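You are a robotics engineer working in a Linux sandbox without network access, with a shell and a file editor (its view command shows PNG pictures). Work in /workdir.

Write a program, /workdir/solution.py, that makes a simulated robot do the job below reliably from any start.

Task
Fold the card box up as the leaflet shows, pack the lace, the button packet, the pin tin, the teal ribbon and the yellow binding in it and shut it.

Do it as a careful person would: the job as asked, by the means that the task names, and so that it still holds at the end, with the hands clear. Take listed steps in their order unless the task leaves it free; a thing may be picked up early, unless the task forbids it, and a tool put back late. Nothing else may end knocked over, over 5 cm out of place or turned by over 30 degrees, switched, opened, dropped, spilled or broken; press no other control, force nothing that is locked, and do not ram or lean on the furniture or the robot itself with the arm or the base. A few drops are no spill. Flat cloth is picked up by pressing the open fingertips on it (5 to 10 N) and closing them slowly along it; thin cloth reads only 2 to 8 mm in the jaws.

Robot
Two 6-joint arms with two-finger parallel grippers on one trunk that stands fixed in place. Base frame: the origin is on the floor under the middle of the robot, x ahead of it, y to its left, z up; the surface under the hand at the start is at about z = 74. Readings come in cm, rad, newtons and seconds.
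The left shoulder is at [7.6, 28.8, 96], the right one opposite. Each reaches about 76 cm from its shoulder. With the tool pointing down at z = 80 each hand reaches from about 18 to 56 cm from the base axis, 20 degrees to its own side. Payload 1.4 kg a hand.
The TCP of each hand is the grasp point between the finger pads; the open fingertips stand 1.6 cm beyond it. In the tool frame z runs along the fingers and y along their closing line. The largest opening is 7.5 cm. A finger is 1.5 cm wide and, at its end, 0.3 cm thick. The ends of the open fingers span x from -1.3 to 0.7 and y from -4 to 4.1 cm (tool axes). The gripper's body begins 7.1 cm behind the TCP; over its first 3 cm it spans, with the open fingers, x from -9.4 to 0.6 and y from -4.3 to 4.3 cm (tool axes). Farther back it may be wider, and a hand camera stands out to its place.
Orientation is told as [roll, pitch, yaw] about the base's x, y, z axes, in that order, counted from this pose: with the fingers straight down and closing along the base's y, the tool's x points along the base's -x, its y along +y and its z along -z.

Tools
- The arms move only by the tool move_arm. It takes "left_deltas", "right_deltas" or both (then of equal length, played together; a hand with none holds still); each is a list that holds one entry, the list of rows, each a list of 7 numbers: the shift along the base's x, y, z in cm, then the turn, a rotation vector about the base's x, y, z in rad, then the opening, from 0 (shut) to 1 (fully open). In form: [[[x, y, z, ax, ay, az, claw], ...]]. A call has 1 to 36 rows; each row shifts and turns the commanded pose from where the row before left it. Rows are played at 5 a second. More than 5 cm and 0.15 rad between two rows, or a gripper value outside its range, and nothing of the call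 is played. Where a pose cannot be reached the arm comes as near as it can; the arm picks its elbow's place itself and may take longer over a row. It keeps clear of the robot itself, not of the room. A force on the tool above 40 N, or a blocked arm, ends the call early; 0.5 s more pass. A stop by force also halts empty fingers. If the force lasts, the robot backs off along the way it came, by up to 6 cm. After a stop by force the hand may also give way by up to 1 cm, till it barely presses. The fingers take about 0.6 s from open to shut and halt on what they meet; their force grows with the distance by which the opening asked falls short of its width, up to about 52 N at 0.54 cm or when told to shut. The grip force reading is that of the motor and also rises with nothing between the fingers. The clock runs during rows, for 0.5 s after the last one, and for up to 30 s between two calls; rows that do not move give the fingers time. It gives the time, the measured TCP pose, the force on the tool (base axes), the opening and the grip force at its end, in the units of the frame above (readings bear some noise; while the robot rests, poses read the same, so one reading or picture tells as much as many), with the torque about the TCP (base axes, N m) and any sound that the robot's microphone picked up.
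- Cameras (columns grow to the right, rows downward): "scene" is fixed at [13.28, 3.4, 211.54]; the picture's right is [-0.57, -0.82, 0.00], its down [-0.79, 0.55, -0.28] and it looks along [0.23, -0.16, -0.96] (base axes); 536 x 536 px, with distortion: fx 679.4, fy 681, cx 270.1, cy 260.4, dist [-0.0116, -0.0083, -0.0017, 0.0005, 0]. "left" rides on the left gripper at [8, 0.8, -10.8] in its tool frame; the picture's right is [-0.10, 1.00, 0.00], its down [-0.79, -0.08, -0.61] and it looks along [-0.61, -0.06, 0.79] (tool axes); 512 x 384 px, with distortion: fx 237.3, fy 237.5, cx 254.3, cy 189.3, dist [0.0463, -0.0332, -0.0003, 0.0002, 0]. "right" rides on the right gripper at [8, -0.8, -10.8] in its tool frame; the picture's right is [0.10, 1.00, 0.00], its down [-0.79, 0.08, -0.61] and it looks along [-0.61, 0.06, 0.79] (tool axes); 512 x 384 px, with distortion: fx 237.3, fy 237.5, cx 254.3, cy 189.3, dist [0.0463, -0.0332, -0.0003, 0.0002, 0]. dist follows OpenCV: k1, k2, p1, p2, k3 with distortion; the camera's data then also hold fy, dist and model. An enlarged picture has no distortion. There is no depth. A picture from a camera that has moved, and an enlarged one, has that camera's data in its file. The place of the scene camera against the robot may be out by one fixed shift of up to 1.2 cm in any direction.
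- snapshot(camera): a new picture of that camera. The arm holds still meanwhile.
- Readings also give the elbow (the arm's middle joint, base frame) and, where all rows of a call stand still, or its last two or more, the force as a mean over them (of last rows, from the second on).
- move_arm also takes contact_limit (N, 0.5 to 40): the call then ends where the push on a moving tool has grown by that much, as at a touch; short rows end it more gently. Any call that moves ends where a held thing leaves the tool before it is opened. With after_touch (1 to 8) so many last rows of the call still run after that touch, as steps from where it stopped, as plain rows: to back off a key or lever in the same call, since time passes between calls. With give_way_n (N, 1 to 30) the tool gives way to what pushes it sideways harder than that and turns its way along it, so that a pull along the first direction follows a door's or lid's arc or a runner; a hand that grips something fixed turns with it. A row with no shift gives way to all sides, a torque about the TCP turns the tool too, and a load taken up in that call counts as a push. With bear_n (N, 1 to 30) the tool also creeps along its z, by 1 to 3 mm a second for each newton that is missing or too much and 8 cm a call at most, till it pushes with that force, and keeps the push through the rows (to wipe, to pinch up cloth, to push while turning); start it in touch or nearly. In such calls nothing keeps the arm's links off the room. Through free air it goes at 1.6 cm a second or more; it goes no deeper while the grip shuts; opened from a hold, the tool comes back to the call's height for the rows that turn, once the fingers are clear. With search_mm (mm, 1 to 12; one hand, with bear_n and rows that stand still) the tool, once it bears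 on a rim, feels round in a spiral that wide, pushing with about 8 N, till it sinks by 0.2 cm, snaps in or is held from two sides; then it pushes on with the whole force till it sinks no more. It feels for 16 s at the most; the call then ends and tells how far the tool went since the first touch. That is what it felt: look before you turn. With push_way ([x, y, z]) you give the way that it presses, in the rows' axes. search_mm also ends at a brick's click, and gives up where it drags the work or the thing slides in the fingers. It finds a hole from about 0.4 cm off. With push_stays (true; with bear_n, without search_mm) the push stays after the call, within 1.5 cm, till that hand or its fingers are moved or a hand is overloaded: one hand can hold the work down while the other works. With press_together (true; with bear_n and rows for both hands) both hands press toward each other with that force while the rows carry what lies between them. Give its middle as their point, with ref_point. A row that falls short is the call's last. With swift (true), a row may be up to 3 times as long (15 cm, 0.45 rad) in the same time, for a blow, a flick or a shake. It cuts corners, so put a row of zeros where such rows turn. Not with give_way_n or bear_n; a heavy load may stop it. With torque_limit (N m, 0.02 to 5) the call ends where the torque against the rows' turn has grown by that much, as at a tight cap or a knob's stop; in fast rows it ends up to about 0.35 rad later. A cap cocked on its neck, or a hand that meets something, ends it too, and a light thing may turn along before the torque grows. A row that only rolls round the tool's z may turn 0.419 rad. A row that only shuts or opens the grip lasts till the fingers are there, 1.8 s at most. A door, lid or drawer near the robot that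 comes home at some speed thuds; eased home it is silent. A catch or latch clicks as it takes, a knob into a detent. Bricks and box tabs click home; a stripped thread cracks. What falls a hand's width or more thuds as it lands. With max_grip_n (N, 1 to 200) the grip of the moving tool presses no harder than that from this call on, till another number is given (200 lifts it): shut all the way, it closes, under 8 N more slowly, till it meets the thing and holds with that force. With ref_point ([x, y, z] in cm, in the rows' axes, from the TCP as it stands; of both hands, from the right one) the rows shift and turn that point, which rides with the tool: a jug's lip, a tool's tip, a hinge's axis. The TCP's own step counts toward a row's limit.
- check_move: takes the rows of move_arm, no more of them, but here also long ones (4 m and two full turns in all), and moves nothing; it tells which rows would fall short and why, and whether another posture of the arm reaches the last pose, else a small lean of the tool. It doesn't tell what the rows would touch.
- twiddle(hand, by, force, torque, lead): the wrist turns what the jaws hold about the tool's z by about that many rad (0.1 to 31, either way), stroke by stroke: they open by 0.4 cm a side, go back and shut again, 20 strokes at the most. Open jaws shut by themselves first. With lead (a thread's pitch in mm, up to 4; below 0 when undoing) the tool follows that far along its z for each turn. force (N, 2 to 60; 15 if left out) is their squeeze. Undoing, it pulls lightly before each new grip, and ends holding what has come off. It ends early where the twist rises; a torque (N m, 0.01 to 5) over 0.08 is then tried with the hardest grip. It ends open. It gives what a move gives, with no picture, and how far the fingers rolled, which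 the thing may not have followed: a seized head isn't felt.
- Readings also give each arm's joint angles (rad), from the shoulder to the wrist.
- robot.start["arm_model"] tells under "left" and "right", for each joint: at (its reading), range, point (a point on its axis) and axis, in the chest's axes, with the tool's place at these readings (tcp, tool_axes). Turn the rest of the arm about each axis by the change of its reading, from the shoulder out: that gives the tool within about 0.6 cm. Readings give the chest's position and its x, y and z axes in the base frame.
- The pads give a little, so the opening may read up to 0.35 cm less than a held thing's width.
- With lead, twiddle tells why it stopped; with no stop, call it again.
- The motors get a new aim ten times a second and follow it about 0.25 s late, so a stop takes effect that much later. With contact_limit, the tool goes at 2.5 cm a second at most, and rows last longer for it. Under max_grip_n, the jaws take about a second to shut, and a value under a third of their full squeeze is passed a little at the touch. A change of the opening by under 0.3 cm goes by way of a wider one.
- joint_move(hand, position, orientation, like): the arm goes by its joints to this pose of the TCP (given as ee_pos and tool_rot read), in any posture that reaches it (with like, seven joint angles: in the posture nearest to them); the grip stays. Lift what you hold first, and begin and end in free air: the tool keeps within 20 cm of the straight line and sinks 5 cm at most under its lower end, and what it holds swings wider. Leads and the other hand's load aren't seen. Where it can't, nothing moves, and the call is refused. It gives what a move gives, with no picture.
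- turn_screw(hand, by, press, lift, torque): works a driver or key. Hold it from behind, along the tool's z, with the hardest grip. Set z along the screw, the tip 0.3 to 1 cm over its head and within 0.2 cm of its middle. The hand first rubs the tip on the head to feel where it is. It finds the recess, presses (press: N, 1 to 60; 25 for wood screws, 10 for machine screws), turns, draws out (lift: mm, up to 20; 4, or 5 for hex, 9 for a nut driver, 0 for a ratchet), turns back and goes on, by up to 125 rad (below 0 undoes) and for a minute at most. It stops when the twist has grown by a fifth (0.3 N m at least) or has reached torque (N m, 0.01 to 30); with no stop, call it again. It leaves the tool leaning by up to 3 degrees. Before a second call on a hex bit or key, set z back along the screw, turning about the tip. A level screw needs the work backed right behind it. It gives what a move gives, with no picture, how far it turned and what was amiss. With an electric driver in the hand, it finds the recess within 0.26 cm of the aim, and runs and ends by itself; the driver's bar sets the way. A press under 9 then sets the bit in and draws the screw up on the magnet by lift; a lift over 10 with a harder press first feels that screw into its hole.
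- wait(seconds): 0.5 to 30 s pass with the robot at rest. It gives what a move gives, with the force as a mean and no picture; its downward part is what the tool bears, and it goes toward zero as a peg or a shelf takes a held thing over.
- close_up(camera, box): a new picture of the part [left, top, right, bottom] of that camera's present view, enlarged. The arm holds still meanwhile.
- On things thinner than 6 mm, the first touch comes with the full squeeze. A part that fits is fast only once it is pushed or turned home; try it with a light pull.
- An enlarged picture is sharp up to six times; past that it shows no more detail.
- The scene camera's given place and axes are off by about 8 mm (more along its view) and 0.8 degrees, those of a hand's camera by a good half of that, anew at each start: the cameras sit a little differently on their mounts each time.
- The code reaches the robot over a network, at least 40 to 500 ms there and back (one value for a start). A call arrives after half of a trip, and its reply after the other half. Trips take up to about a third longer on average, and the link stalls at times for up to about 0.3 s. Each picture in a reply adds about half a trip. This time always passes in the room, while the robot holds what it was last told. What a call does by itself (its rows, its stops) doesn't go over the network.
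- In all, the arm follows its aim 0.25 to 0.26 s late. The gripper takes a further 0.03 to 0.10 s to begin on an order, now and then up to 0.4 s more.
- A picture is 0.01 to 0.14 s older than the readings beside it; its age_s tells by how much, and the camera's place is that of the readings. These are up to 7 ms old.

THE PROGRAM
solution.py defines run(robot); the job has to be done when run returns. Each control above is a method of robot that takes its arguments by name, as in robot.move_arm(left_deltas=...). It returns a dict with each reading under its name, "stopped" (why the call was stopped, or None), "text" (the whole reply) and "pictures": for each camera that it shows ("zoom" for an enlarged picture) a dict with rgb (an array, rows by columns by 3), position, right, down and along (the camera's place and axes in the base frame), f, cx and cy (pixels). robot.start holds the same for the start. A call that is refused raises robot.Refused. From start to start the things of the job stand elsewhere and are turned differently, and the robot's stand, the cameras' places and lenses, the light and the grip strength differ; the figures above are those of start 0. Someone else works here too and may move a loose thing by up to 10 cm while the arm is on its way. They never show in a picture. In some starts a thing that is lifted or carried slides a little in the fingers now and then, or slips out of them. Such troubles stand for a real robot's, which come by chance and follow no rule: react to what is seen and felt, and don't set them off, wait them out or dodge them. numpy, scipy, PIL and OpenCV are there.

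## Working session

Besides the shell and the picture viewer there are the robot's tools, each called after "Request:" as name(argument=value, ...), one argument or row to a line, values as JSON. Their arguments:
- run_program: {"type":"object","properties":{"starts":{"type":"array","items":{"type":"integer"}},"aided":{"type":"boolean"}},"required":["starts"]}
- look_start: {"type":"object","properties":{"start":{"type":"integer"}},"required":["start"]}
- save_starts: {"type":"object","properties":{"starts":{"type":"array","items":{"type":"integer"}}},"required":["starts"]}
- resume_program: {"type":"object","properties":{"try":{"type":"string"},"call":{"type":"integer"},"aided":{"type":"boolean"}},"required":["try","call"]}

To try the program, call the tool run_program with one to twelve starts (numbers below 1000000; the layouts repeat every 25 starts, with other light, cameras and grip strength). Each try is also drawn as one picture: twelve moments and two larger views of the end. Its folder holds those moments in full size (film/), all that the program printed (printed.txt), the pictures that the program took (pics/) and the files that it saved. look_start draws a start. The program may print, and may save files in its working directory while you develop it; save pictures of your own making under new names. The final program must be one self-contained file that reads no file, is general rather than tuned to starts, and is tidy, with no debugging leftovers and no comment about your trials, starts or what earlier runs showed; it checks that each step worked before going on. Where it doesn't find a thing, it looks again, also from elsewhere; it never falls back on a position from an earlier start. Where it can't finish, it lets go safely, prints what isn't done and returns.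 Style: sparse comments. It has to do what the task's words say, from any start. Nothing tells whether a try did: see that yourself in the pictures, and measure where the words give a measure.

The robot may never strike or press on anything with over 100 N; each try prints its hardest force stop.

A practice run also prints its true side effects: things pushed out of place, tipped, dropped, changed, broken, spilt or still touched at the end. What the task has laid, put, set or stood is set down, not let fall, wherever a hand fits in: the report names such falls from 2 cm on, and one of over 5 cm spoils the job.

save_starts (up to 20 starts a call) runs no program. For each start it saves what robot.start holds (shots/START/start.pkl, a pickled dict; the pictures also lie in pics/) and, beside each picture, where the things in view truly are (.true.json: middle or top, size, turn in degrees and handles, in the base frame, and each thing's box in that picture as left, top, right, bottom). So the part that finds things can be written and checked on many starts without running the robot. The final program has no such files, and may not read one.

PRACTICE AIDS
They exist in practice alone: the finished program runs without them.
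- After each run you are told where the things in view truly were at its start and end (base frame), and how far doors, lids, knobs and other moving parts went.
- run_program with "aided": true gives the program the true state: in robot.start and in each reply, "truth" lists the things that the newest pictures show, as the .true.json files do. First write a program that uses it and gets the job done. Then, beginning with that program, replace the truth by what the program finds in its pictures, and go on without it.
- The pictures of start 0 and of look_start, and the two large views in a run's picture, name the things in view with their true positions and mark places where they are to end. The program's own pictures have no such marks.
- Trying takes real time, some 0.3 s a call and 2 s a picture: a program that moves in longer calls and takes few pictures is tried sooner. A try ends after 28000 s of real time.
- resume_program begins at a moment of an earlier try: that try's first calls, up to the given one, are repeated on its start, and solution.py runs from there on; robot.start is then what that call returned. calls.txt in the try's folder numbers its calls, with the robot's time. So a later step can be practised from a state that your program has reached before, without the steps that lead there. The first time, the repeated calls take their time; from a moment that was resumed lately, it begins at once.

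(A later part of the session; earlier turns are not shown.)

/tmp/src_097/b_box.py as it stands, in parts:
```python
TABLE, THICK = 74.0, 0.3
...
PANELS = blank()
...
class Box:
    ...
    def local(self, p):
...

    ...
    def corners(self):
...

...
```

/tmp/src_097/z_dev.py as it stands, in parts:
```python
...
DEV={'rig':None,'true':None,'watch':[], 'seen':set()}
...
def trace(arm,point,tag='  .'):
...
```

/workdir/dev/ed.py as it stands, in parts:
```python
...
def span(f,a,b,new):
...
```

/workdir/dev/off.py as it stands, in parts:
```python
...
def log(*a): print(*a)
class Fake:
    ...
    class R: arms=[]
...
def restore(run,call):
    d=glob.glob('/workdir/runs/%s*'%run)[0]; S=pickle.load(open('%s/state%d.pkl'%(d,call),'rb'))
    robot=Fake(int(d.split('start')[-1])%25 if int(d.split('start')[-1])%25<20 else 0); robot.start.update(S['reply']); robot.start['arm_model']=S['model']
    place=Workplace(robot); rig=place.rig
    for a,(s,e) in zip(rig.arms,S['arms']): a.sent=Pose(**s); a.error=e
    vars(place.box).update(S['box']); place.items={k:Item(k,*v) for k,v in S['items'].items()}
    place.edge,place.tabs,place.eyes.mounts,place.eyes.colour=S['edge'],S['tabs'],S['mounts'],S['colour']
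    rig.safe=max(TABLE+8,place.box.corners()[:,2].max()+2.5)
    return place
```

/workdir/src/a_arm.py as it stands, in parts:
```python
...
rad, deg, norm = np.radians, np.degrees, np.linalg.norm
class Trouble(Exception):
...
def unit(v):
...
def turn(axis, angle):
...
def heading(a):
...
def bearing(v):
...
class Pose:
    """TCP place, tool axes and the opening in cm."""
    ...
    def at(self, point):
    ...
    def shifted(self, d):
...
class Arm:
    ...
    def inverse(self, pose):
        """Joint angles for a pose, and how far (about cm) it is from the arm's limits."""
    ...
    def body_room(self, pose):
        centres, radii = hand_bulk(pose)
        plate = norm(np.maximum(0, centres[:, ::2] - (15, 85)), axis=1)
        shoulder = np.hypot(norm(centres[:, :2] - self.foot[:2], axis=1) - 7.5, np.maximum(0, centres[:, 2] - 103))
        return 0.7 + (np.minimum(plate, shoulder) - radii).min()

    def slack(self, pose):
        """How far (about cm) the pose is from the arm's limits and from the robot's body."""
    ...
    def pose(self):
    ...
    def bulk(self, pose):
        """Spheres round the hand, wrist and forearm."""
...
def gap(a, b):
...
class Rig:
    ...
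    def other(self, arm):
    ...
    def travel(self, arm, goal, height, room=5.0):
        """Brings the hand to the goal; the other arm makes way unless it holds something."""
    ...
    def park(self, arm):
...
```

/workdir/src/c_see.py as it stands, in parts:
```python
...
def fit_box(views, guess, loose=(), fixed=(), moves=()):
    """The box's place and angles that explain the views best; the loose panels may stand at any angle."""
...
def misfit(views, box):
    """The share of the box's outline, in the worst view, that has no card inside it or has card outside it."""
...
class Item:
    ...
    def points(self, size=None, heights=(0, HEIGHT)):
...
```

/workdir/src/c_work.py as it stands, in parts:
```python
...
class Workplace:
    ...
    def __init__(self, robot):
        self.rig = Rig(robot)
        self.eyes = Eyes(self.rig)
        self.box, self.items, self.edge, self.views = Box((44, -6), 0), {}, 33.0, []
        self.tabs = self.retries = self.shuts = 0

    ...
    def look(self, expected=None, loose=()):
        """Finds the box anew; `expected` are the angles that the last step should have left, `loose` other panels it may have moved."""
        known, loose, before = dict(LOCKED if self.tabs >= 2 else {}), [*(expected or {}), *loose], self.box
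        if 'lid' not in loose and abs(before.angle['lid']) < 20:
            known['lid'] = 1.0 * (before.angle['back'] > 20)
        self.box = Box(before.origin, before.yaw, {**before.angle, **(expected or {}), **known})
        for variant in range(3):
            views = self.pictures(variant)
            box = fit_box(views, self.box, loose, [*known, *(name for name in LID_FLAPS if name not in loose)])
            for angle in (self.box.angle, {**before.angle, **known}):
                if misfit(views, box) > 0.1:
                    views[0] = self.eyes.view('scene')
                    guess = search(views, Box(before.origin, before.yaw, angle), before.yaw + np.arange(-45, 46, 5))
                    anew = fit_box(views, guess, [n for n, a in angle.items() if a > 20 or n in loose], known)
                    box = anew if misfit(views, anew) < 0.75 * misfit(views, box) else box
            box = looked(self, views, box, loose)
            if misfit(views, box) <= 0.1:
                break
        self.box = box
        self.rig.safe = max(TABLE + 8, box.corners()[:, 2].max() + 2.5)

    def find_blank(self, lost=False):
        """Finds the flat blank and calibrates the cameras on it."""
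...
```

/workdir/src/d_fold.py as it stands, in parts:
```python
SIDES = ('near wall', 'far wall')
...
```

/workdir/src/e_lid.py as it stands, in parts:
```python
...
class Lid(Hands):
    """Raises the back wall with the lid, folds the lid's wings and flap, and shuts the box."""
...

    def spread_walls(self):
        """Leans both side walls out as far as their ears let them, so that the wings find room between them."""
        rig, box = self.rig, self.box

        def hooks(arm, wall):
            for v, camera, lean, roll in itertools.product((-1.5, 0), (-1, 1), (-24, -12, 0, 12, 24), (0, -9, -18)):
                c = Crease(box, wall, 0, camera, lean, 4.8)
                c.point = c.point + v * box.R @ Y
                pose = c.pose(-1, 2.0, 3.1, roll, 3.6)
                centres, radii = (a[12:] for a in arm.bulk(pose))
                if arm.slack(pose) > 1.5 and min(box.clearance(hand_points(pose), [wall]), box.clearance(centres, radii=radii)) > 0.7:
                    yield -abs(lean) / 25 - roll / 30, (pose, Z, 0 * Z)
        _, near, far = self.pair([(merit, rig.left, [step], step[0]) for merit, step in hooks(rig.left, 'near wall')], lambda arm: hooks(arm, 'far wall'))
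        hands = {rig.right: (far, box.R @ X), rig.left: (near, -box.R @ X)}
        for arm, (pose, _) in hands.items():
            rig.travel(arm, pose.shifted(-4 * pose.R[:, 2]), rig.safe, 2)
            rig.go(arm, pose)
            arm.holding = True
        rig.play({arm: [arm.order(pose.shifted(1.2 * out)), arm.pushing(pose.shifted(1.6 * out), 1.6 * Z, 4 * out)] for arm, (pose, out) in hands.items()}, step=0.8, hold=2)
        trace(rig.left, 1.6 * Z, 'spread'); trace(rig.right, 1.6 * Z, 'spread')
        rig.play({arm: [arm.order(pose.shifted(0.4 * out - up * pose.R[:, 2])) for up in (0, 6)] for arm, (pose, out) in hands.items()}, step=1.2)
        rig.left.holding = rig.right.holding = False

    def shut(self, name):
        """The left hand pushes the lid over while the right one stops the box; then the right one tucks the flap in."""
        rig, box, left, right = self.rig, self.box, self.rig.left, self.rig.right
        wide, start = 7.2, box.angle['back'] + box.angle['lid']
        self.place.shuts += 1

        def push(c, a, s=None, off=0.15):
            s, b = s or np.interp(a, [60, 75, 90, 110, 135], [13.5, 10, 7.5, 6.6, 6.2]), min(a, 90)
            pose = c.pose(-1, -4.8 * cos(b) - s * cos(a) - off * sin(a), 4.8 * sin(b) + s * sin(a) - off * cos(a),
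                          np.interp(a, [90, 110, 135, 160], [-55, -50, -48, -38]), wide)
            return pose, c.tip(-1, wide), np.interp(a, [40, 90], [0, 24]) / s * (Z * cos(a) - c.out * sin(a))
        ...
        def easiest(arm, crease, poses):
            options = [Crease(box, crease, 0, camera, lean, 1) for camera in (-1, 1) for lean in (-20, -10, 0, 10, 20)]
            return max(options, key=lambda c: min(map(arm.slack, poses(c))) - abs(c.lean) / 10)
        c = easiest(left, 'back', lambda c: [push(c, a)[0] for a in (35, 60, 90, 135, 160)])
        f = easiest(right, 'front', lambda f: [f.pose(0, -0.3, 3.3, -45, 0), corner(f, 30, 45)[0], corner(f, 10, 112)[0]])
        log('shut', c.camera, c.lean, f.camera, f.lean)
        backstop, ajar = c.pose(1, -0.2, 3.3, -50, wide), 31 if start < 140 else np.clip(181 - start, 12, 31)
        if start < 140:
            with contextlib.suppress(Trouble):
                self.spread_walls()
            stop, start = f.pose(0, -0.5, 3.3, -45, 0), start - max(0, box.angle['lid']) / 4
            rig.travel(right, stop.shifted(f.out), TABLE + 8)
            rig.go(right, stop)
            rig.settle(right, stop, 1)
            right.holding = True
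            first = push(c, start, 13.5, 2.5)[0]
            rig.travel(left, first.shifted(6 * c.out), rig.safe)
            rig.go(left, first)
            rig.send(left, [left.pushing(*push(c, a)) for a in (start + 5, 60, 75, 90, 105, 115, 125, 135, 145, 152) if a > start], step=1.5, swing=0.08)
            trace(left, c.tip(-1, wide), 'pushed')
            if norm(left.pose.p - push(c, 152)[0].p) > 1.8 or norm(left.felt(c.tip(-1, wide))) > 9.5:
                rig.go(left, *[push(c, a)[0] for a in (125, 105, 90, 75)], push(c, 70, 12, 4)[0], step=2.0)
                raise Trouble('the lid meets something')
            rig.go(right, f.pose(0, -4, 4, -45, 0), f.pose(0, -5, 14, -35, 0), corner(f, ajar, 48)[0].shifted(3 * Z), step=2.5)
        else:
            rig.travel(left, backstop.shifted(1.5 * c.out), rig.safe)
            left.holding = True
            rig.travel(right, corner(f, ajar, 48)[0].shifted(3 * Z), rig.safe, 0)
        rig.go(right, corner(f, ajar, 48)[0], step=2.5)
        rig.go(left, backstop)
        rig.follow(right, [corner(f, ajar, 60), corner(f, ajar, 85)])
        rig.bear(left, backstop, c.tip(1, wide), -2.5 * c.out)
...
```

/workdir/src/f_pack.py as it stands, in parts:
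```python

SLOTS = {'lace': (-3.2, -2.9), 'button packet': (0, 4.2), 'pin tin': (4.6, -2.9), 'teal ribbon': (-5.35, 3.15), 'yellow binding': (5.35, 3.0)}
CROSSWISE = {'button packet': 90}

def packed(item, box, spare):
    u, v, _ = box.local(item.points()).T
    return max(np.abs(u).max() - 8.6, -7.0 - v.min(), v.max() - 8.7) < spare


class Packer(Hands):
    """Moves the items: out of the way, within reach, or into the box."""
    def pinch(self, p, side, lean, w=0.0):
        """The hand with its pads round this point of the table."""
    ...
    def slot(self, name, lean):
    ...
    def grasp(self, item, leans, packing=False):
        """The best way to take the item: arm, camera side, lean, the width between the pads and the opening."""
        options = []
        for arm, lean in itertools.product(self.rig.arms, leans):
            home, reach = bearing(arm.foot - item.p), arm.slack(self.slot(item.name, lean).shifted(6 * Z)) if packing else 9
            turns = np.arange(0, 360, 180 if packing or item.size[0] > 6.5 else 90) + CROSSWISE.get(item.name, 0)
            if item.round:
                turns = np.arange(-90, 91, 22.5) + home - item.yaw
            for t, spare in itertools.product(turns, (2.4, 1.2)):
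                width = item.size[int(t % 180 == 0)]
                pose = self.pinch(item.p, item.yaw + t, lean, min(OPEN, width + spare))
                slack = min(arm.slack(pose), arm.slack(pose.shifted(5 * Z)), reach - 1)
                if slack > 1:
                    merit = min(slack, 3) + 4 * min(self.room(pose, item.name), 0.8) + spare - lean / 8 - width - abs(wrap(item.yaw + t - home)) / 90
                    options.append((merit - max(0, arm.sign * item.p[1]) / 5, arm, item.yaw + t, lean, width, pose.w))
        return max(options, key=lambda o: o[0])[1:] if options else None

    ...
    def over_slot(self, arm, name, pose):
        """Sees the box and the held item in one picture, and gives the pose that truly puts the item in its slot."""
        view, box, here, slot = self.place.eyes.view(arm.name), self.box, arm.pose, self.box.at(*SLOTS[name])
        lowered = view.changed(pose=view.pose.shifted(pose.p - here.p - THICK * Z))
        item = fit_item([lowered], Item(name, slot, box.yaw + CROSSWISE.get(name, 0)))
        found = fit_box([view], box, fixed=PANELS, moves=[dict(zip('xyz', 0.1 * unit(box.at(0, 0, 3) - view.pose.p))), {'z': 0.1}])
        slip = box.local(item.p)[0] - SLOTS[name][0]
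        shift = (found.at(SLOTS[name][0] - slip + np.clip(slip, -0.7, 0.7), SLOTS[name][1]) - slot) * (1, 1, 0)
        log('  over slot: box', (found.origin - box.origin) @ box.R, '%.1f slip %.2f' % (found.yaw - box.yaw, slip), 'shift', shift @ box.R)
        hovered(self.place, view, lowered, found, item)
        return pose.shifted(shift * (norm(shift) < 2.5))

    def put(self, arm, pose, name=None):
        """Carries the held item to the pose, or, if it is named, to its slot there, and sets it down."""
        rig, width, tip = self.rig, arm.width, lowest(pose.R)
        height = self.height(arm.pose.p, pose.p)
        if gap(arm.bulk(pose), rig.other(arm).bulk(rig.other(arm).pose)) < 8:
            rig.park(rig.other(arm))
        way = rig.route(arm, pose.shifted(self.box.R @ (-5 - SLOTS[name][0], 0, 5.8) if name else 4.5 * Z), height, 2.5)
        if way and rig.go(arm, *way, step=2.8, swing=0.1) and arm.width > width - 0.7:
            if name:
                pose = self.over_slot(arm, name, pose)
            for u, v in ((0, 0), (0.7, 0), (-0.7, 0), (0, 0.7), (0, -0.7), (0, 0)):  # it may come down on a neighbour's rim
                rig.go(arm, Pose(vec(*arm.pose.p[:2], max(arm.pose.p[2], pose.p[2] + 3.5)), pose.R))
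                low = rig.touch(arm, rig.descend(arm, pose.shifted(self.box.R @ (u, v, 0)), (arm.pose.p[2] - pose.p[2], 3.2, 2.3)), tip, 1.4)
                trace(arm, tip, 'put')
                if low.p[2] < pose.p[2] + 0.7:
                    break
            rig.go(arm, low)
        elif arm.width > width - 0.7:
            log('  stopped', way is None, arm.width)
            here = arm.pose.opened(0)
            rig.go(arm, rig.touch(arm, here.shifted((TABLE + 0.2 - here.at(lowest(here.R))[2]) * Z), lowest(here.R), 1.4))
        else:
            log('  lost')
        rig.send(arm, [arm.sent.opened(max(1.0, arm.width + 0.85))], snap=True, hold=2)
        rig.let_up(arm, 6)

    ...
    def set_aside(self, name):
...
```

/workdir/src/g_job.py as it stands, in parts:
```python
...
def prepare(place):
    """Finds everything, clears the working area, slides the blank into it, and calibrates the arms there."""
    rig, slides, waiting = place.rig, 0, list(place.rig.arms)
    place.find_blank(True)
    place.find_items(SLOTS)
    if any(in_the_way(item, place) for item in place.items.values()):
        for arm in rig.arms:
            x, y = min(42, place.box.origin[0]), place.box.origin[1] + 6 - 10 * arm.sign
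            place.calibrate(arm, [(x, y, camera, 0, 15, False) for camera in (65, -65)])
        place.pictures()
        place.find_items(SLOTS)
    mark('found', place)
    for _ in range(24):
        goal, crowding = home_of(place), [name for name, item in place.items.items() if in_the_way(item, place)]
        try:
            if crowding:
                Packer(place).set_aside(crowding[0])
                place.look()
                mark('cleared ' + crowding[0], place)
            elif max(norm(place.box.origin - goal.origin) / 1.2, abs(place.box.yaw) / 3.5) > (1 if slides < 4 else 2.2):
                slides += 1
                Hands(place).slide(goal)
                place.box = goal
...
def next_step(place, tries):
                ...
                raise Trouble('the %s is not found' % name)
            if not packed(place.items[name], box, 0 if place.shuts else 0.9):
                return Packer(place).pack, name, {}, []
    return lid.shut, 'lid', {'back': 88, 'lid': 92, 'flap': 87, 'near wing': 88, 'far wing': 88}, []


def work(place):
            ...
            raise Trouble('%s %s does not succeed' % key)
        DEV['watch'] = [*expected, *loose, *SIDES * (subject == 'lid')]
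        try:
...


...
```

View /workdir/runs/103_start8/film.png

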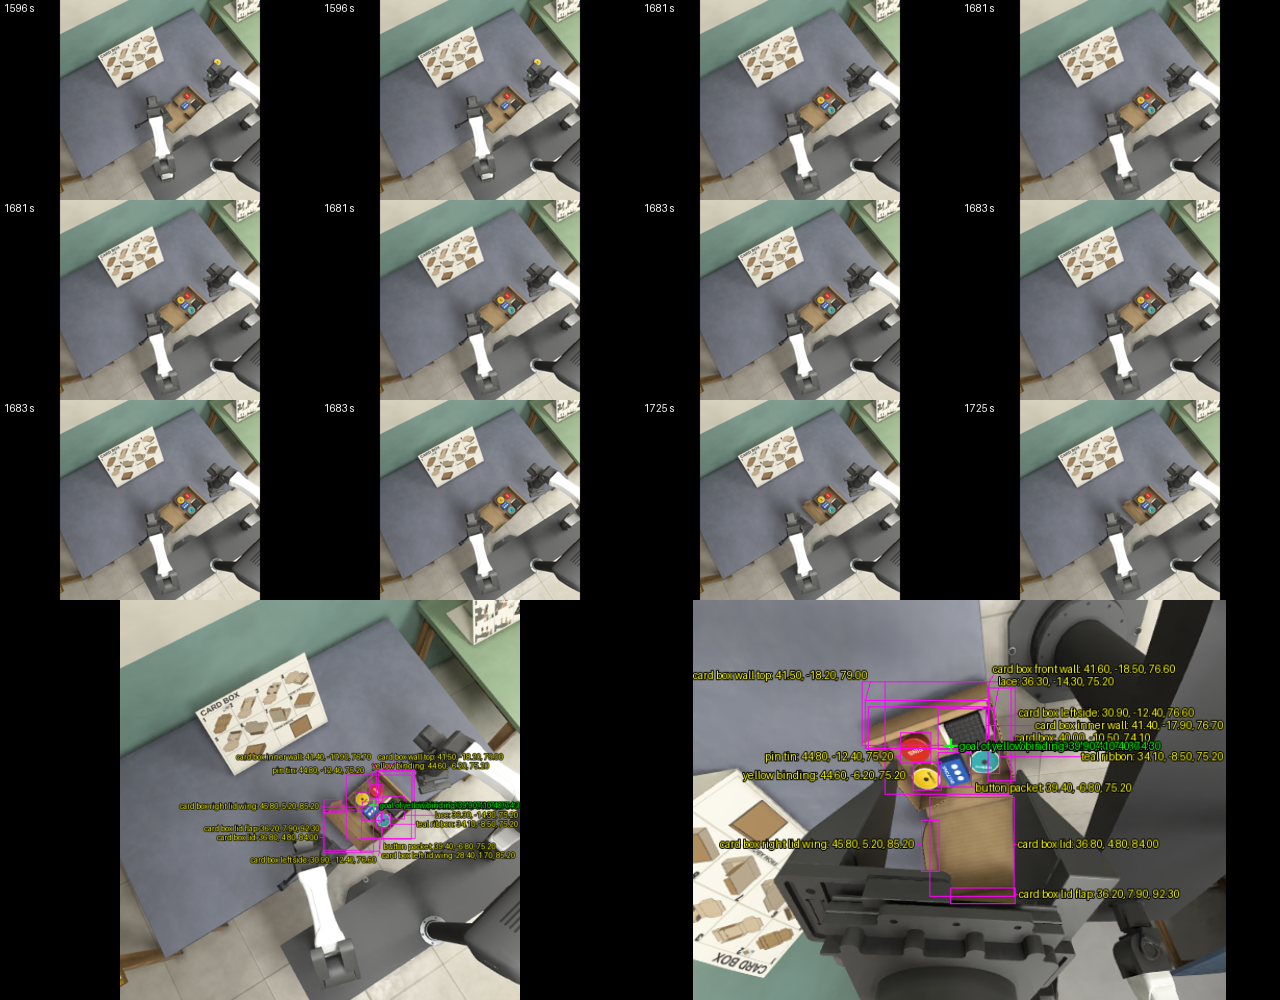

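```bash
cd /workdir && tail -22 runs/103_start8/calls.txt | cut -c1-150; cat > /tmp/t.py <<'E'
import sys; sys.path.insert(0,'/workdir/dev')
from off import *
def simulate(place):
    rig=place.rig
    def play(paths,**k):
        for arm,orders in paths.items():
            arm.sent=arm.reading=orders[-1]; arm.q=arm.inverse(orders[-1])[0]; arm.width=orders[-1].w
            print('  play',arm.name,len(orders),place.box.local(arm.pose.p))
        return True
    rig.play=play
if __name__=='__main__':
  for run,call in (('103_start8',1013),('097_start14',808)):
    place=restore(run,call); lid=Lid(place); simulate(place)
    try: lid.spread_walls()
    except Trouble as t: print(t)
E
cp /tmp/t.py dev/simu.py; python3 /tmp/t.py
```

```text
1008 1679.5 s snapshot
1009 1681.0 s move_arm
1010 1682.4 s move_arm
1011 1682.5 s close_up
1012 1682.8 s snapshot
1013 1682.9 s snapshot
1014 1683.4 s snapshot
1015 1689.7 s move_arm
1016 1690.9 s move_arm
1017 1698.2 s move_arm
1018 1699.0 s move_arm
1019 1699.8 s move_arm
1020 1703.8 s move_arm
1021 1705.2 s move_arm
1022 1710.6 s move_arm
1023 1713.5 s move_arm
1024 1714.7 s move_arm
1025 1720.2 s move_arm
1026 1724.8 s move_arm
1027 1724.9 s close_up
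1028 1725.1 s snapshot
1029 1725.3 s snapshot
pair left  hold [ 8.95 -1.5   4.85] [ 0.  0. -1.] room 3.7 merit 3.8
  play right 22 [ 8.94 -1.5   8.85]
  play right 1 [ 8.94 -1.5   4.85]
the left hand cannot get where it is needed
pair left  hold [ 8.96 -1.48  4.93] [-0.02  0.21 -0.98] room 4.7 merit 3.6
  play right 24 [ 8.88 -2.31  8.83]
  play right 1 [ 8.96 -1.48  4.91]
  play left 12 [-10.51   0.81   8.04]
  play left 1 [-9.38 -0.02  4.29]
  play right 2 [13.58 -1.66  6.07]
  play left 2 [-13.23  -0.     3.76]
  play right 2 [ 9.23 -2.72 10.78]
  play left 2 [-11.47   1.22   9.91]
```

```bash
cd /workdir && cat > /tmp/t.py <<'E'
import sys; sys.path.insert(0,'/workdir/dev')
from off import *
import simu
place=restore('103_start8',1013); lid=Lid(place); simu.simulate(place); rig=place.rig
print(rig.safe, rig.left.pose.p)
orig=rig.route
def route(arm,goal,height,margin=1.5):
    w=orig(arm,goal,height,margin)
    if w is None:
        o=rig.other(arm)
        for dz in (0,3,6,9,12,15):
            for lean in (0,8,16,24):
                p=Pose(goal.p,turn(np.cross(Z,heading(bearing(arm.foot-goal.p))),lean)@goal.R,goal.w).shifted(dz*Z)
                print(dz,lean,'z%.1f slack %.1f body %.1f gap %.1f'%(p.p[2],arm.slack(p),arm.body_room(p),gap(arm.bulk(p),o.bulk(o.pose))),deg(arm.inverse(p)[0]))
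        print('here',deg(arm.q))
    return w
rig.route=route
try: lid.spread_walls()
except Exception as t: print(t)
E
python3 /tmp/t.py | head -32
```

```text
91.39954333313298 [30.78 20.37 95.31]
pair left  hold [ 8.95 -1.5   4.85] [ 0.  0. -1.] room 3.7 merit 3.8
  play right 22 [ 8.94 -1.5   8.85]
  play right 1 [ 8.94 -1.5   4.85]
0 0 z82.0 slack 7.9 body 7.9 gap 2.4 [ 68.48  44.83  80.4   40.   104.3  -18.48]
0 8 z82.0 slack 7.3 body 7.3 gap 3.7 [ 68.83  38.71  92.63  25.95 105.33 -18.46]
0 16 z82.0 slack 6.8 body 6.8 gap 4.8 [ 69.21  34.01 103.42  11.89 106.41 -18.58]
0 24 z82.0 slack 6.2 body 6.2 gap 6.6 [ 69.61  30.78 113.03  -2.5  107.51 -18.88]
3 0 z85.0 slack 7.7 body 9.5 gap 0.5 [ 68.48  42.52  77.27  45.44 104.3  -18.48]
3 8 z85.0 slack 9.0 body 9.0 gap 1.1 [ 68.83  35.92  89.88  31.5  105.33 -18.46]
3 16 z85.0 slack 8.3 body 8.3 gap 2.5 [ 69.21  30.68 100.99  17.65 106.41 -18.58]
3 24 z85.0 slack 7.5 body 7.5 gap 4.5 [ 69.61  26.82 110.96   3.53 107.51 -18.88]
6 0 z88.0 slack 6.8 body 11.3 gap -2.2 [ 68.48  40.84  73.16  51.24 104.3  -18.48]
6 8 z88.0 slack 10.0 body 11.1 gap -1.3 [ 68.83  33.7   86.28  37.31 105.33 -18.46]
6 16 z88.0 slack 10.5 body 10.5 gap 0.6 [ 69.21  27.92  97.78  23.61 106.41 -18.58]
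6 24 z88.0 slack 9.5 body 9.5 gap 2.9 [ 69.61  23.46 108.12   9.74 107.51 -18.88]
9 0 z91.0 slack 5.7 body 12.2 gap -4.8 [ 68.48  39.87  67.91  57.45 104.3  -18.48]
9 8 z91.0 slack 8.8 body 12.2 gap -3.1 [ 68.83  32.12  81.77  43.39 105.33 -18.46]
9 16 z91.0 slack 12.1 body 12.2 gap -0.8 [ 69.21  25.8   93.77  29.75 106.41 -18.58]
9 24 z91.0 slack 11.8 body 11.8 gap 1.8 [ 69.61  20.74 104.51  16.06 107.51 -18.88]
12 0 z94.0 slack 4.4 body 13.6 gap -6.3 [ 68.48  39.78  61.25  64.2  104.3  -18.48]
12 8 z94.0 slack 7.5 body 13.7 gap -3.8 [ 68.83  31.26  76.25  49.78 105.33 -18.46]
12 16 z94.0 slack 10.7 body 13.7 gap -1.2 [ 69.21  24.34  88.91  36.08 106.41 -18.58]
12 24 z94.0 slack 13.7 body 13.7 gap 1.5 [ 69.61  18.7  100.13  22.48 107.51 -18.88]
15 0 z97.0 slack 2.9 body 15.5 gap -5.6 [ 68.48  40.86  52.56  71.8  104.3  -18.48]
15 8 z97.0 slack 6.0 body 15.6 gap -3.1 [ 68.83  31.21  69.51  56.57 105.33 -18.46]
15 16 z97.0 slack 9.2 body 15.6 gap -0.6 [ 69.21  23.6   83.1   42.62 106.41 -18.58]
15 24 z97.0 slack 12.4 body 15.6 gap 1.4 [ 69.61  17.36  94.95  29.   107.51 -18.88]
here [ 15.67  -9.02 118.06  53.47  66.96 -56.85]
0 0 z82.0 slack 7.9 body 7.9 gap 2.4 [ 68.48  44.83  80.4   40.   104.3  -18.48]
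0 8 z82.0 slack 7.3 body 7.3 gap 3.7 [ 68.83  38.71  92.63  25.95 105.33 -18.46]
0 16 z82.0 slack 6.8 body 6.8 gap 4.8 [ 69.21  34.01 103.42  11.89 106.41 -18.58]
```

```bash
cd /workdir && grep -H 'look[0-9]* mis 0\.[2-9]' runs/09*/log.txt runs/08[5-9]*/log.txt | cut -c1-140 | awk -F: '{c[$1]++; if (c[$1]<=4) print}' | head -40; sed -n '/^def fit_box/,/^def find_table_edge/p' src/c_see.py
```

```text
runs/094_start13/log.txt:   look5 mis 0.23 off [-0.2  0.1] 3.5 nB-155 B-10 nw-99 fw-16
runs/094_start13/log.txt:   look6 mis 0.41 off [-4.18 14.05] 0.5 nB+7 B+65 fl+76
runs/094_start13/log.txt:   look7 mis 0.21 off [ 8.65 13.6 ] 85.9 nB-163 fB+47 B+82 nw-86 fw+41
runs/094_start13/log.txt:   look8 mis 0.31 off [3.5 5.9] 101.2 nB-116 fB-5 B+66 fw+6 fl+8
runs/097_start11/log.txt:   look13 mis 0.44 off [-18.26   3.93] -187.4 nW-7 nF+13 fF+16 nB+9 fB-46 F+68 I+56 B-6
runs/097_start11/log.txt:   look14 mis 0.43 off [ -3.31 -18.82] -77.8 fW+8 nF+9 fF-5 fB+98 F+21 I-21 B-6
runs/097_start11/log.txt:   look15 mis 0.42 off [11.94  3.63] 16.1 nW-12 fW+10 nF+95 fF+40 nB-91 fB-23 F+96 I+62 B-6
runs/097_start11/log.txt:   look16 mis 0.39 off [ -3.85 -18.5 ] -72.6 fW+9 nF+100 fF+41 nB-88 F+103 I+82 B-6
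runs/097_start16/log.txt:   look15 mis 0.40 off [-21.53   5.6 ] -208.4 nF+10 fF+12 nB+17 fB+47 F+59 I+64 B-10
runs/097_start16/log.txt:   look16 mis 0.42 off [ -7.25 -18.05] -71.1 nW+5 fW+15 nF+9 fF-62 nB+8 fB+91 F+19 I-20 B-9
runs/097_start16/log.txt:   look17 mis 0.37 off [ -6.75 -18.8 ] -74.8 nW+10 fW+8 nF+7 fF-21 nB+84 fB+34 F+11 I-97 B-9
runs/097_start16/log.txt:   look18 mis 0.50 off [ -5.45 -11.7 ] -69.2 nW+41 fW-54 fF-21 nB+86 F+46 I-90 B-8
runs/097_start9/log.txt:   look19 mis 0.41 off [ -3.18 -17.25] -72.2 nW+9 fW+6 nF+18 fF+22 nB-9 fB+84 F+27 I-16 B-6
runs/097_start9/log.txt:   look20 mis 0.41 off [-2.5   4.85] -39.6 nW+5 fW+6 nF+22 fF+19 nB-14 F+45 I-106 B-6
runs/097_start9/log.txt:   look21 mis 0.43 off [5.15 0.3 ] -27.9 nW-22 fW+6 nF+22 fF+24 nB+10 fB-85 F+77 I+67
runs/097_start9/log.txt:   look23 mis 0.43 off [132.92  29.2 ] 160.6 
def fit_box(views, guess, loose=(), fixed=(), moves=()):
    """The box's place and angles that explain the views best; the loose panels may stand at any angle."""
    def score(box):
        R, t = map(np.array, zip(*box.frames().values()))
        doubt = sum(min(4, ((box.angle[name] - a) / (40 if name in loose else 10)) ** 2) for name, a in guess.angle.items())
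        sunk = max(0, box.origin[2] - (BOUNDS @ R[:, 2, :, None] + t[:, 2, None, None]).min())
        return sum(view.match(R, t) for view in views) - 0.3 * doubt - 30 * sunk
    for view in views:
        view.prepare(guess)
    placing = [{'x': 0.1}, {'y': 0.1}, {'yaw': 0.3}, {'yaw': 0.3, 'x': 0.05}, *moves]
    loose = [name for name in loose if name not in fixed]
    bending = [{name: 1.5} for name, a in guess.angle.items() if (abs(a) > 3 or name in loose) and name not in fixed]
    bending += [{'back': 1.5, 'lid': -1.9}] * ({'lid': 1.5} in bending)

    def scan(box):
        for name in loose:
            limit = {'inner': 185, 'flap': max(72, guess.angle[name] + 15)}.get(name, 130)
            box = max([box] + [box.changed({name: a - box.angle[name]}) for a in range(-20, int(limit), 6)], key=score)
        return box
    starts = [guess] if (scanned := scan(guess)) is guess else [guess, scanned]
    return max((climb(score, scan(climb(score, box, placing + bending, (6, 2))), placing + bending, (3, 1, 0.5)) for box in starts), key=score)


def misfit(views, box):
    """The share of the box's outline, in the worst view, that has no card inside it or has card outside it."""
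    worst = 0
    for view in views:
        mask = np.zeros(view.card.shape, 'u1')
        for slab, (R, t) in zip(SLABS, box.frames().values()):
            fill(mask, view.project(slab @ R.T + t))
        depth = (cv2.distanceTransform(mask, cv2.DIST_L2, 3) - cv2.distanceTransform(1 - mask, cv2.DIST_L2, 3)) / view.scale(box.origin)
        band = (np.abs(np.abs(depth) - 1.0) < 0.4) & (view.free > 0)
        worst = max(worst, (np.sign(depth) * view.card < -0.5)[band].sum() / max(band.sum(), 40 * view.scale(box.origin) ** 2))
    return worst


def find_table_edge(views):
```

```bash
cd /workdir && python3 - <<'E'
import sys; sys.path.insert(0,'dev'); from ed import *
# spreading as a step of its own
sub(L,"def spread_walls(self):","def spread_walls(self, _):")
sub(L,"""        hands = {rig.right: (far, box.R @ X), rig.left: (near, -box.R @ X)}
        for arm, (pose, _) in hands.items():
            rig.travel(arm, pose.shifted(-4 * pose.R[:, 2]), rig.safe, 2)
""","""        hands = {rig.left: (near, -box.R @ X), rig.right: (far, box.R @ X)}
        for arm, (pose, _) in hands.items():
            rig.travel(arm, pose.shifted(-4 * pose.R[:, 2]), rig.safe if arm is rig.left else TABLE + 8, 8)
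""")
sub(L,"""        trace(rig.left, 1.6 * Z, 'spread'); trace(rig.right, 1.6 * Z, 'spread')
""","""        trace(rig.left, 1.6 * Z, 'spread')
        trace(rig.right, 1.6 * Z, 'spread')
""")
sub(L,"""        rig.left.holding = rig.right.holding = False

    def shut""","""        rig.left.holding = rig.right.holding = False
        rig.park(rig.right)

    def shut""")
sub(L,"""            with contextlib.suppress(Trouble):
                self.spread_walls()
""","")
sub(L,"""                raise Trouble('the lid meets something')
""","""                log('the lid meets something')
                return {'back': 41, 'lid': 16}
""")
sub(L,"""        \"\"\"The left hand pushes the lid over while the right one stops the box; then the right one tucks the flap in.\"\"\"""",
"""        \"\"\"The left hand pushes the lid over while the right one stops the box; then the right one tucks the flap in.
        If a wing catches on a wall, the lid is let back, and the angles that it keeps are given.\"\"\"""")
sub(G,"""            if not packed(place.items[name], box, 0 if place.shuts else 0.9):
                return Packer(place).pack, name, {}, []
""","""            if not packed(place.items[name], box):
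                return Packer(place).pack, name, {}, []
        if tries['spread_walls', 'walls'] <= tries['shut', 'lid']:
            return lid.spread_walls, 'walls', {}, []
""")
sub(G,"*SIDES * (subject == 'lid')]","*SIDES * (subject in ('lid', 'walls'))]")
sub(W,"if 'lid' not in loose and abs(before.angle['lid']) < 20:","if not self.shuts and 'lid' not in loose and abs(before.angle['lid']) < 20:")
sub(W,"""        self.box = box
        self.rig.safe = max(TABLE + 8, box.corners()[:, 2].max() + 2.5)

    def find_blank""","""        self.misses = (self.misses + 1) * (misfit(views, box) > 0.3)
        if self.misses > 1:
            raise Trouble('the box does not stand as expected')
        self.box = box
        self.rig.safe = max(TABLE + 8, box.corners()[:, 2].max() + 2.5)

    def find_blank""")
sub(W,"self.tabs = self.retries = self.shuts = 0","self.tabs = self.retries = self.shuts = self.misses = 0")
# packing
sub(P,"'lace': (-3.2, -2.9)","'lace': (-2.5, -2.9)")
sub(P,"'pin tin': (4.6, -2.9)","'pin tin': (4.9, -2.9)")
sub(P,"""def packed(item, box, spare):
    u, v, _ = box.local(item.points()).T
    return max(np.abs(u).max() - 8.6, -7.0 - v.min(), v.max() - 8.7) < spare
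""","""def packed(item, box):
    u, v, _ = box.local(item.points()).T
    return np.abs(u).max() < 9.7 and -8.1 < v.min() and v.max() < 9.6
""")
span(P,"""        \"\"\"Sees the box and the held item in one picture""","    def put(","""        \"\"\"Sees the box through the carrying hand's camera, and gives the pose that truly puts the item in its slot.\"\"\"
        view, box = self.place.eyes.view(arm.name), self.box
        found = fit_box([view], box, fixed=PANELS, moves=[dict(zip('xyz', 0.1 * unit(box.at(0, 0, 3) - view.pose.p))), {'z': 0.1}])
        shift = (found.at(*SLOTS[name]) - box.at(*SLOTS[name])) * (1, 1, 0)
        log('  over slot: box', (found.origin - box.origin) @ box.R, '%.1f' % (found.yaw - box.yaw), 'shift', shift @ box.R)
        return pose.shifted(shift * (norm(shift) < 2.5))

""")
sub(P,"""        options = []
        for arm, lean in itertools.product(self.rig.arms, leans):
            home, reach""","""        options, retries = [], self.place.retries
        random = np.random.default_rng(retries)
        for arm, lean in itertools.product(self.rig.arms, leans):
            home, reach""")
sub(P,"""                if slack > 1:
                    merit = min(slack, 3) + 4""","""                if slack > 1 + max(0, retries - 1) / 2 * packing:
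                    merit = min(slack, 3 + retries) + 4""")
sub(P,"options.append((merit - max(0, arm.sign * item.p[1]) / 5, arm,","options.append((merit - max(0, arm.sign * item.p[1]) / 5 + 0.3 * retries * random.normal(), arm,")
sub(A,"norm(centres[:, :2] - self.foot[:2], axis=1) - 7.5,","norm(centres[:, :2] - self.foot[:2], axis=1) - 9,")
sub(G,"rig, slides, waiting = place.rig, 0, list(place.rig.arms)","rig, slides, waiting, moved = place.rig, 0, list(place.rig.arms), []")
sub(G,"""            if crowding:
                Packer(place).set_aside(crowding[0])
""","""            if crowding:
                place.retries = moved.count(crowding[0])
                moved.append(crowding[0])
                Packer(place).set_aside(crowding[0])
""")
sub(Z,"place.edge,place.tabs,place.eyes.mounts","place.shuts=DEV.get('shuts',0); place.edge,place.tabs,place.eyes.mounts")
E
cat dev/slots.py; python3 dev/slots.py 097 2>&1 | tail -40; python3 - <<'E'
import sys; sys.path.insert(0,'/workdir/dev')
from off import *
import simu
for run,call in (('103_start8',1013),('097_start14',808)):
    place=restore(run,call); lid=Lid(place); simu.simulate(place)
    try: lid.spread_walls(0)
    except Trouble as t: print(t)
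place=restore('097_start17',691); p=Packer(place); it=place.items['button packet']
for r in range(4):
    place.retries=r; g=p.grasp(it,(15,22,30,37),True); print(g and (g[0].name,*g[1:],g[0].slack(p.pinch(it.p,g[1],g[2],g[4]))))
    g=p.grasp(it,(15,25,35,45)); print('   aside',g and (g[0].name,*g[1:],g[0].slack(p.pinch(it.p,g[1],g[2],g[4]))))
E
```

```text
import sys; sys.path.insert(0,'dev')
from off import *
for d in [d for p in sys.argv[1:] for d in sorted(glob.glob('runs/%s*'%p))]:
    out=[]
    for l in open(d+'/log.txt'):
        if m:=re.match(r'== pack (.*) \| call (\d+)',l):
            S=pickle.load(open('%s/state%s.pkl'%(d,m[2]),'rb'))
            if not S['true']: continue
            b=mkbox(S['true']); t=S['things'][m[1]]; p=b.local(vec(*t['centre']))
            if norm(p)<12: out.append('%s %+.1f %+.1f%s%s'%(m[1][:4],*(p[:2]-SLOTS[m[1]]),' z%.1f'%p[2] if p[2]>1.35 else '',' y%.0f'%wrap(t['yaw']-b.yaw,180) if m[1][0] in 'lb' else ''))
    if out: print(d[5:],' | '.join(out))
097_start10 lace -1.8 +0.3 y-1 | butt +0.2 +0.6 y88 | pin  -0.7 +0.1 | teal -0.2 +0.4 | yell -0.2 +0.2
097_start14 lace -2.7 +1.6 y0 | butt +0.1 +0.0 y87 | pin  -0.8 +0.3 | teal +0.3 +0.7 | yell -0.4 +0.3 | lace -2.4 +0.3 y2 | lace -1.8 +0.5 y1 | lace -2.0 +0.5 y0 | teal -0.1 +1.1
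097_start15 lace -1.2 +0.0 y1 | butt +0.3 +0.2 y88 | pin  -0.9 +0.3 | teal +0.1 +0.4 | yell +0.2 +0.5
097_start17 lace -1.6 +0.2 y-2
097_start18 lace -2.4 +0.5 y-2 | butt +0.2 -0.1 y-89 | pin  -0.9 +0.1 | teal -0.1 +0.1 | yell -0.2 -0.1
097_start19 lace -1.9 +0.1 y-5 | butt +0.1 -0.2 y-90 | pin  +0.2 +0.4 | teal -0.3 +0.4 | yell -0.1 +0.4
097_start8 lace -1.8 +0.3 y-1 | butt +0.3 -0.4 y-90 | pin  -0.5 +0.2 | lace -1.8 +0.2 y-1 | teal +0.1 +0.1
pair left  hold [ 8.95 -1.5   4.85] [ 0.  0. -1.] room 3.7 merit 3.8
  play right 8 [-16.59 -21.67  20.  ]
  play left 10 [-10.52   0.8    8.04]
  play left 1 [-9.39 -0.03  4.29]
  play right 18 [ 8.94 -1.5   8.85]
  play right 1 [ 8.94 -1.5   4.85]
  play left 2 [-13.22  -0.05   3.81]
  play right 2 [13.8  -1.5   5.91]
  play left 2 [-11.48   1.22   9.91]
  play right 2 [ 9.34 -1.5  10.85]
  play right 16 [-16.59 -21.67  20.  ]
pair left  hold [ 8.96 -1.48  4.93] [-0.02  0.21 -0.98] room 4.7 merit 3.6
  play right 10 [-17.96 -21.7   19.99]
  play left 8 [-10.51   0.81   8.04]
  play left 1 [-9.38 -0.02  4.29]
  play right 18 [ 8.88 -2.31  8.83]
  play right 1 [ 8.96 -1.48  4.91]
  play left 2 [-13.23  -0.     3.76]
  play right 2 [13.58 -1.66  6.07]
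  play left 2 [-11.47   1.22   9.91]
  play right 2 [ 9.23 -2.72 10.78]
  play right 20 [-17.96 -21.7   19.99]
('left', np.float64(263.0), 15, 5.5, 7.5, np.float64(3.517827597825608))
   aside ('left', np.float64(263.0), 15, 5.5, 7.5, np.float64(3.517827597825608))
('left', np.float64(263.0), 15, 5.5, 7.5, np.float64(3.517827597825608))
   aside ('left', np.float64(263.0), 15, 5.5, 7.5, np.float64(3.517827597825608))
('left', np.float64(263.0), 15, 5.5, 7.5, np.float64(3.517827597825608))
   aside ('left', np.float64(263.0), 15, 5.5, 7.5, np.float64(3.517827597825608))
('left', np.float64(263.0), 15, 5.5, 7.5, np.float64(3.517827597825608))
   aside ('left', np.float64(263.0), 15, 5.5, 7.5, np.float64(3.517827597825608))
```

```bash
cd /workdir && awk '/== pack lace/{f=1} f' runs/097_start17/log.txt | head -24 | cut -c1-260; grep -h -i "body" runs/09*/log.txt runs/08*/log.txt | cut -c1-200 | sort | uniq -c | sort -rn | head -20; python3 - <<'E'
import sys; sys.path.insert(0,'/workdir/dev')
from off import *
place=restore('097_start17',691); p=Packer(place); it=place.items['button packet']; arm=place.rig.left
print(it.p,it.yaw,arm.foot)
for side in (263,83,173,353):
  for lean in (0,15,22):
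    for dz in (0,3,6.5):
        pose=p.pinch(it.p,side,lean,7.5).shifted(dz*Z); c,r=arm.bulk(pose)
        d=norm(c[:,:2]-arm.foot[:2],axis=1)-r
        k=d[:22].argmin()
        print(side,lean,dz,'slack %.1f body %.1f'%(arm.slack(pose),arm.body_room(pose)),deg(arm.inverse(pose)[0]).round(),k,c[k],d[k].round(1))
E
```

```text
== pack lace | call 691 t1506 cpu94 (39.7 -8.1 12) nW90 fW89? nF90? fF90? nB88 fB90? F90 I179 B33 nw85 fw85 fl56
   seen button packet [-0.47 -0.26] -1
NOTE ["left hand out of reach, approached as far as the arm can: row 2 (row 2: the arm would meet the robot's body; short by 1.0 cm and 0.017 rad)"]
NOTE ["left hand out of reach, approached as far as the arm can: row 1 (row 1: the arm would meet the robot's body; short by 1.1 cm and 0.0 rad)"]
NOTE ["left hand out of reach, approached as far as the arm can: row 1 (row 1: the arm would meet the robot's body; short by 0.9 cm and 0.0 rad)"]
NOTE ["left hand out of reach, approached as far as the arm can: row 1 (row 1: the arm would meet the robot's body; short by 0.3 cm and 0.0 rad)"]
low l tip [-6.59 51.56  5.13] F [ 10.85   3.15 -56.91] w7.43 lag0.19 3.3 (39.7 -8.1 12) nW90 fW89 nF90? fF90? nB88 fB90 F90 I179 B33 nw85 fw85? fl56
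adrift left [-0.07 -0.6  -3.09] [ 1.42  2.13  6.04 -8.1   0.33  0.66]
   look21 mis 0.00 off [-0.95 -0.05] -1.0 
== pack button packet | call 708 t1535 cpu95 (39.7 -8.1 12) nW90 fW89 nF90? fF90? nB88 fB90? F90 I179 B33 nw85 fw85 fl56
   seen button packet [-0.67 -0.21] -1
NOTE ["left hand out of reach, approached as far as the arm can: row 2 (row 2: the arm would meet the robot's body; short by 0.4 cm and 0.0 rad)"]
NOTE ["left hand out of reach, approached as far as the arm can: row 1 (row 1: the arm would meet the robot's body; short by 1.1 cm and 0.0 rad)"]
NOTE ["left hand out of reach, approached as far as the arm can: row 1 (row 1: the arm would meet the robot's body; short by 1.0 cm and 0.0 rad)"]
NOTE ["left hand out of reach, approached as far as the arm can: row 4 (row 4: the arm would meet the robot's body; short by 0.3 cm and 0.0 rad)"]
NOTE ["left hand out of reach, approached as far as the arm can: row 1 (row 1: the arm would meet the robot's body; short by 0.5 cm and 0.0 rad)"]
low l tip [-6.55 51.25  3.69] F [ 11.59   4.99 -65.26] w7.48 lag0.21 3.4 (39.7 -8.1 12) nW90 fW89 nF90? fF90? nB88 fB90 F90 I179 B33 nw85 fw85? fl56
adrift left [-0.59 -0.03 -2.95] [-0.87  1.96  6.07 -8.62 -0.26 -1.23]
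   look22 mis 0.00 off [-0.95 -0.1 ] -1.0 
== pack button packet | call 726 t1565 cpu96 (39.7 -8.1 12) nW90 fW89 nF90? fF90? nB88 fB90? F90 I179 B33 nw85 fw85 fl56
   seen button packet [-0.58 -0.28] -3
NOTE ["left hand out of reach, approached as far as the arm can: row 2 (row 2: the arm would meet the robot's body; short by 0.4 cm and 0.017 rad)"]
NOTE ["left hand out of reach, approached as far as the arm can: row 1 (row 1: the arm would meet the robot's body; short by 1.0 cm and 0.0 rad)"]
NOTE ["left hand out of reach, approached as far as the arm can: row 1 (row 1: the arm would meet the robot's body; short by 0.9 cm and 0.0 rad)"]
      6 NOTE ["left hand out of reach, approached as far as the arm can: row 1 (row 1: the arm would meet the robot's body; short by 1.0 cm and 0.0 rad)"]
      5 NOTE ["left hand out of reach, approached as far as the arm can: row 1 (row 1: the arm would meet the robot's body; short by 0.9 cm and 0.0 rad)"]
      4 NOTE ["left hand out of reach, approached as far as the arm can: row 1 (row 1: the arm would meet the robot's body; short by 0.4 cm and 0.0 rad)"]
      3 NOTE ["left hand out of reach, approached as far as the arm can: row 2 (row 2: the arm would meet the robot's body; short by 0.4 cm and 0.0 rad)"]
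      3 NOTE ["left hand out of reach, approached as far as the arm can: row 1 (row 1: the arm would meet the robot's body; short by 1.1 cm and 0.0 rad)"]
      2 NOTE ["left hand out of reach, approached as far as the arm can: row 4 (row 4: the arm would meet the robot's body; short by 0.5 cm and 0.0 rad)"]
      2 NOTE ["left hand out of reach, approached as far as the arm can: row 2 (row 2: the arm would meet the robot's body; short by 1.0 cm and 0.017 rad)"]
      2 NOTE ["left hand out of reach, approached as far as the arm can: row 1 (row 1: the arm would meet the robot's body; short by 0.3 cm and 0.0 rad)"]
      1 NOTE ["right hand out of reach, approached as far as the arm can: row 2 (row 2: the arm would meet the robot's body; short by 0.7 cm and 0.0 rad)"]
      1 NOTE ["right hand out of reach, approached as far as the arm can: row 2 (row 2: the arm would meet the robot's body; short by 0.6 cm and 0.0 rad)"]
      1 NOTE ["right hand out of reach, approached as far as the arm can: row 2 (row 2: the arm would meet the robot's body; short by 0.3 cm and 0.0 rad)"]
      1 NOTE ["right hand out of reach, approached as far as the arm can: row 11 (row 11: the arm would meet the robot's body; short by 0.6 cm and 0.07 rad)"]
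      1 NOTE ["right hand out of reach, approached as far as the arm can: row 1 (row 1: the arm would meet the robot's body; short by 1.7 cm and 0.0 rad)"]
      1 NOTE ["right hand out of reach, approached as far as the arm can: row 1 (row 1: the arm would meet the robot's body; short by 1.6 cm and 0.035 rad)"]
      1 NOTE ["left hand out of reach, approached as far as the arm can: row 8 (row 8: the arm would meet the robot's body; short by 0.4 cm and 0.0 rad)"]
      1 NOTE ["left hand out of reach, approached as far as the arm can: row 4 (row 4: the arm would meet the robot's body; short by 0.8 cm and 0.017 rad)"]
      1 NOTE ["left hand out of reach, approached as far as the arm can: row 4 (row 4: the arm would meet the robot's body; short by 0.4 cm and 0.0 rad)"]
      1 NOTE ["left hand out of reach, approached as far as the arm can: row 4 (row 4: the arm would meet the robot's body; short by 0.3 cm and 0.0 rad)"]
      1 NOTE ["left hand out of reach, approached as far as the arm can: row 3 (row 3: the arm would meet the robot's body; short by 0.9 cm and 0.052 rad)"]
      1 NOTE ["left hand out of reach, approached as far as the arm can: row 3 (row 3: the arm would meet the robot's body; short by 0.4 cm and 0.0 rad)"]
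[22.7 41.  74. ] -7.0 [ 6.   30.01 95.98]
263 0 0 slack 3.6 body 3.6 [-41.  17. 145.  18.  90.  42.] 17 [21.68 32.66 87.7 ] 14.1
263 0 3 slack 3.6 body 3.6 [-41.  10. 143.  27.  90.  42.] 17 [21.68 32.66 90.7 ] 14.1
263 0 6.5 slack 3.6 body 3.6 [-41.   3. 140.  37.  90.  42.] 17 [21.68 32.66 94.2 ] 14.1
263 15 0 slack 3.5 body 3.5 [-32.   8. 155.   7. 102.  50.] 21 [ 21.59  39.87 100.39] 13.3
263 15 3 slack 3.5 body 3.5 [-32.  -0. 153.  18. 102.  50.] 21 [ 21.59  39.87 103.39] 13.3
263 15 6.5 slack 3.6 body 3.6 [-32.  -8. 149.  29. 102.  50.] 21 [ 21.59  39.87 106.89] 13.3
263 22 0 slack 3.5 body 3.5 [-27.   6. 159.   2. 108.  54.] 21 [ 20.92  37.65 100.18] 11.6
263 22 3 slack 3.5 body 3.5 [-27.  -4. 157.  14. 108.  54.] 21 [ 20.92  37.65 103.18] 11.6
263 22 6.5 slack 3.6 body 3.6 [-27. -12. 152.  27. 108.  54.] 21 [ 20.92  37.65 106.68] 11.6
83 0 0 slack -1.4 body 3.2 [ -23.    8.  158.   14.   90. -120.] 10 [19.34 33.35 83.1 ] 12.1
83 0 3 slack -1.4 body 3.2 [ -23.   -1.  155.   25.   90. -120.] 10 [19.34 33.35 86.1 ] 12.1
83 0 6.5 slack -1.4 body 3.3 [ -23.   -9.  151.   38.   90. -120.] 10 [19.34 33.35 89.6 ] 12.1
83 15 0 slack -5.6 body 3.4 [ -34.   13.  148.   29.   79. -132.] 10 [19.62 35.62 85.09] 13.0
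83 15 3 slack -5.6 body 3.4 [ -34.    6.  146.   38.   79. -132.] 10 [19.62 35.62 88.09] 13.0
83 15 6.5 slack -5.6 body 3.5 [ -34.   -1.  142.   48.   79. -132.] 10 [19.62 35.62 91.59] 13.0
83 22 0 slack -7.5 body 3.5 [ -39.   18.  143.   36.   75. -138.] 10 [19.77 36.84 85.77] 13.7
83 22 3 slack -7.5 body 3.5 [ -39.   11.  141.   44.   75. -138.] 10 [19.77 36.84 88.77] 13.7
83 22 6.5 slack -7.5 body 3.6 [ -39.    5.  138.   54.   75. -138.] 10 [19.77 36.84 92.27] 13.7
173 0 0 slack 1.6 body 1.6 [-27.  17. 144.  18.  90. -34.] 17 [14.36 42.02 87.7 ] 12.8
173 0 3 slack 4.5 body 4.5 [-27.  11. 143.  27.  90. -34.] 17 [14.36 42.02 90.7 ] 12.8
173 0 6.5 slack 4.5 body 4.5 [-27.   4. 139.  37.  90. -34.] 17 [14.36 42.02 94.2 ] 12.8
173 15 0 slack -0.8 body -0.8 [-34.   8. 156.   5.  80. -40.] 17 [11.46 42.38 85.29] 11.7
173 15 3 slack 2.2 body 2.2 [-34.  -1. 154.  16.  80. -40.] 17 [11.46 42.38 88.29] 11.7
173 15 6.5 slack 3.4 body 3.4 [-34.  -9. 149.  28.  80. -40.] 17 [11.46 42.38 91.79] 11.7
173 22 0 slack -1.1 body -1.1 [-39.   5. 161.  -1.  74. -44.] 21 [ 18.53  40.06 100.08] 10.9
173 22 3 slack 0.8 body 0.8 [-39.  -5. 158.  11.  74. -44.] 21 [ 18.53  40.06 103.08] 10.9
173 22 6.5 slack 3.1 body 3.1 [-39. -13. 154.  24.  74. -44.] 21 [ 18.53  40.06 106.58] 10.9
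353 0 0 slack -4.4 body -1.0 [-42.   7. 159.  14.  90. 131.] 4 [14.47 39.59 83.1 ] 11.1
353 0 3 slack -4.4 body 0.1 [-42.  -2. 156.  25.  90. 131.] 4 [14.47 39.59 86.1 ] 11.1
353 0 6.5 slack -4.4 body 2.8 [-42. -10. 152.  38.  90. 131.] 4 [14.47 39.59 89.6 ] 11.1
353 15 0 slack -8.2 body 0.7 [-33.  14. 147.  30.  99. 141.] 4 [16.74 39.31 85.09] 12.5
353 15 3 slack -8.2 body 2.5 [-33.   7. 145.  40.  99. 141.] 4 [16.74 39.31 88.09] 12.5
353 15 6.5 slack -8.2 body 4.2 [-33.  -0. 142.  50.  99. 141.] 4 [16.74 39.31 91.59] 12.5
353 22 0 slack -9.8 body 2.1 [-29.  19. 142.  38. 103. 146.] 4 [17.95 39.16 85.77] 13.4
353 22 3 slack -9.8 body 3.8 [-29.  12. 140.  46. 103. 146.] 4 [17.95 39.16 88.77] 13.4
353 22 6.5 slack -9.8 body 5.1 [-29.   6. 137.  56. 103. 146.] 4 [17.95 39.16 92.27] 13.4
```

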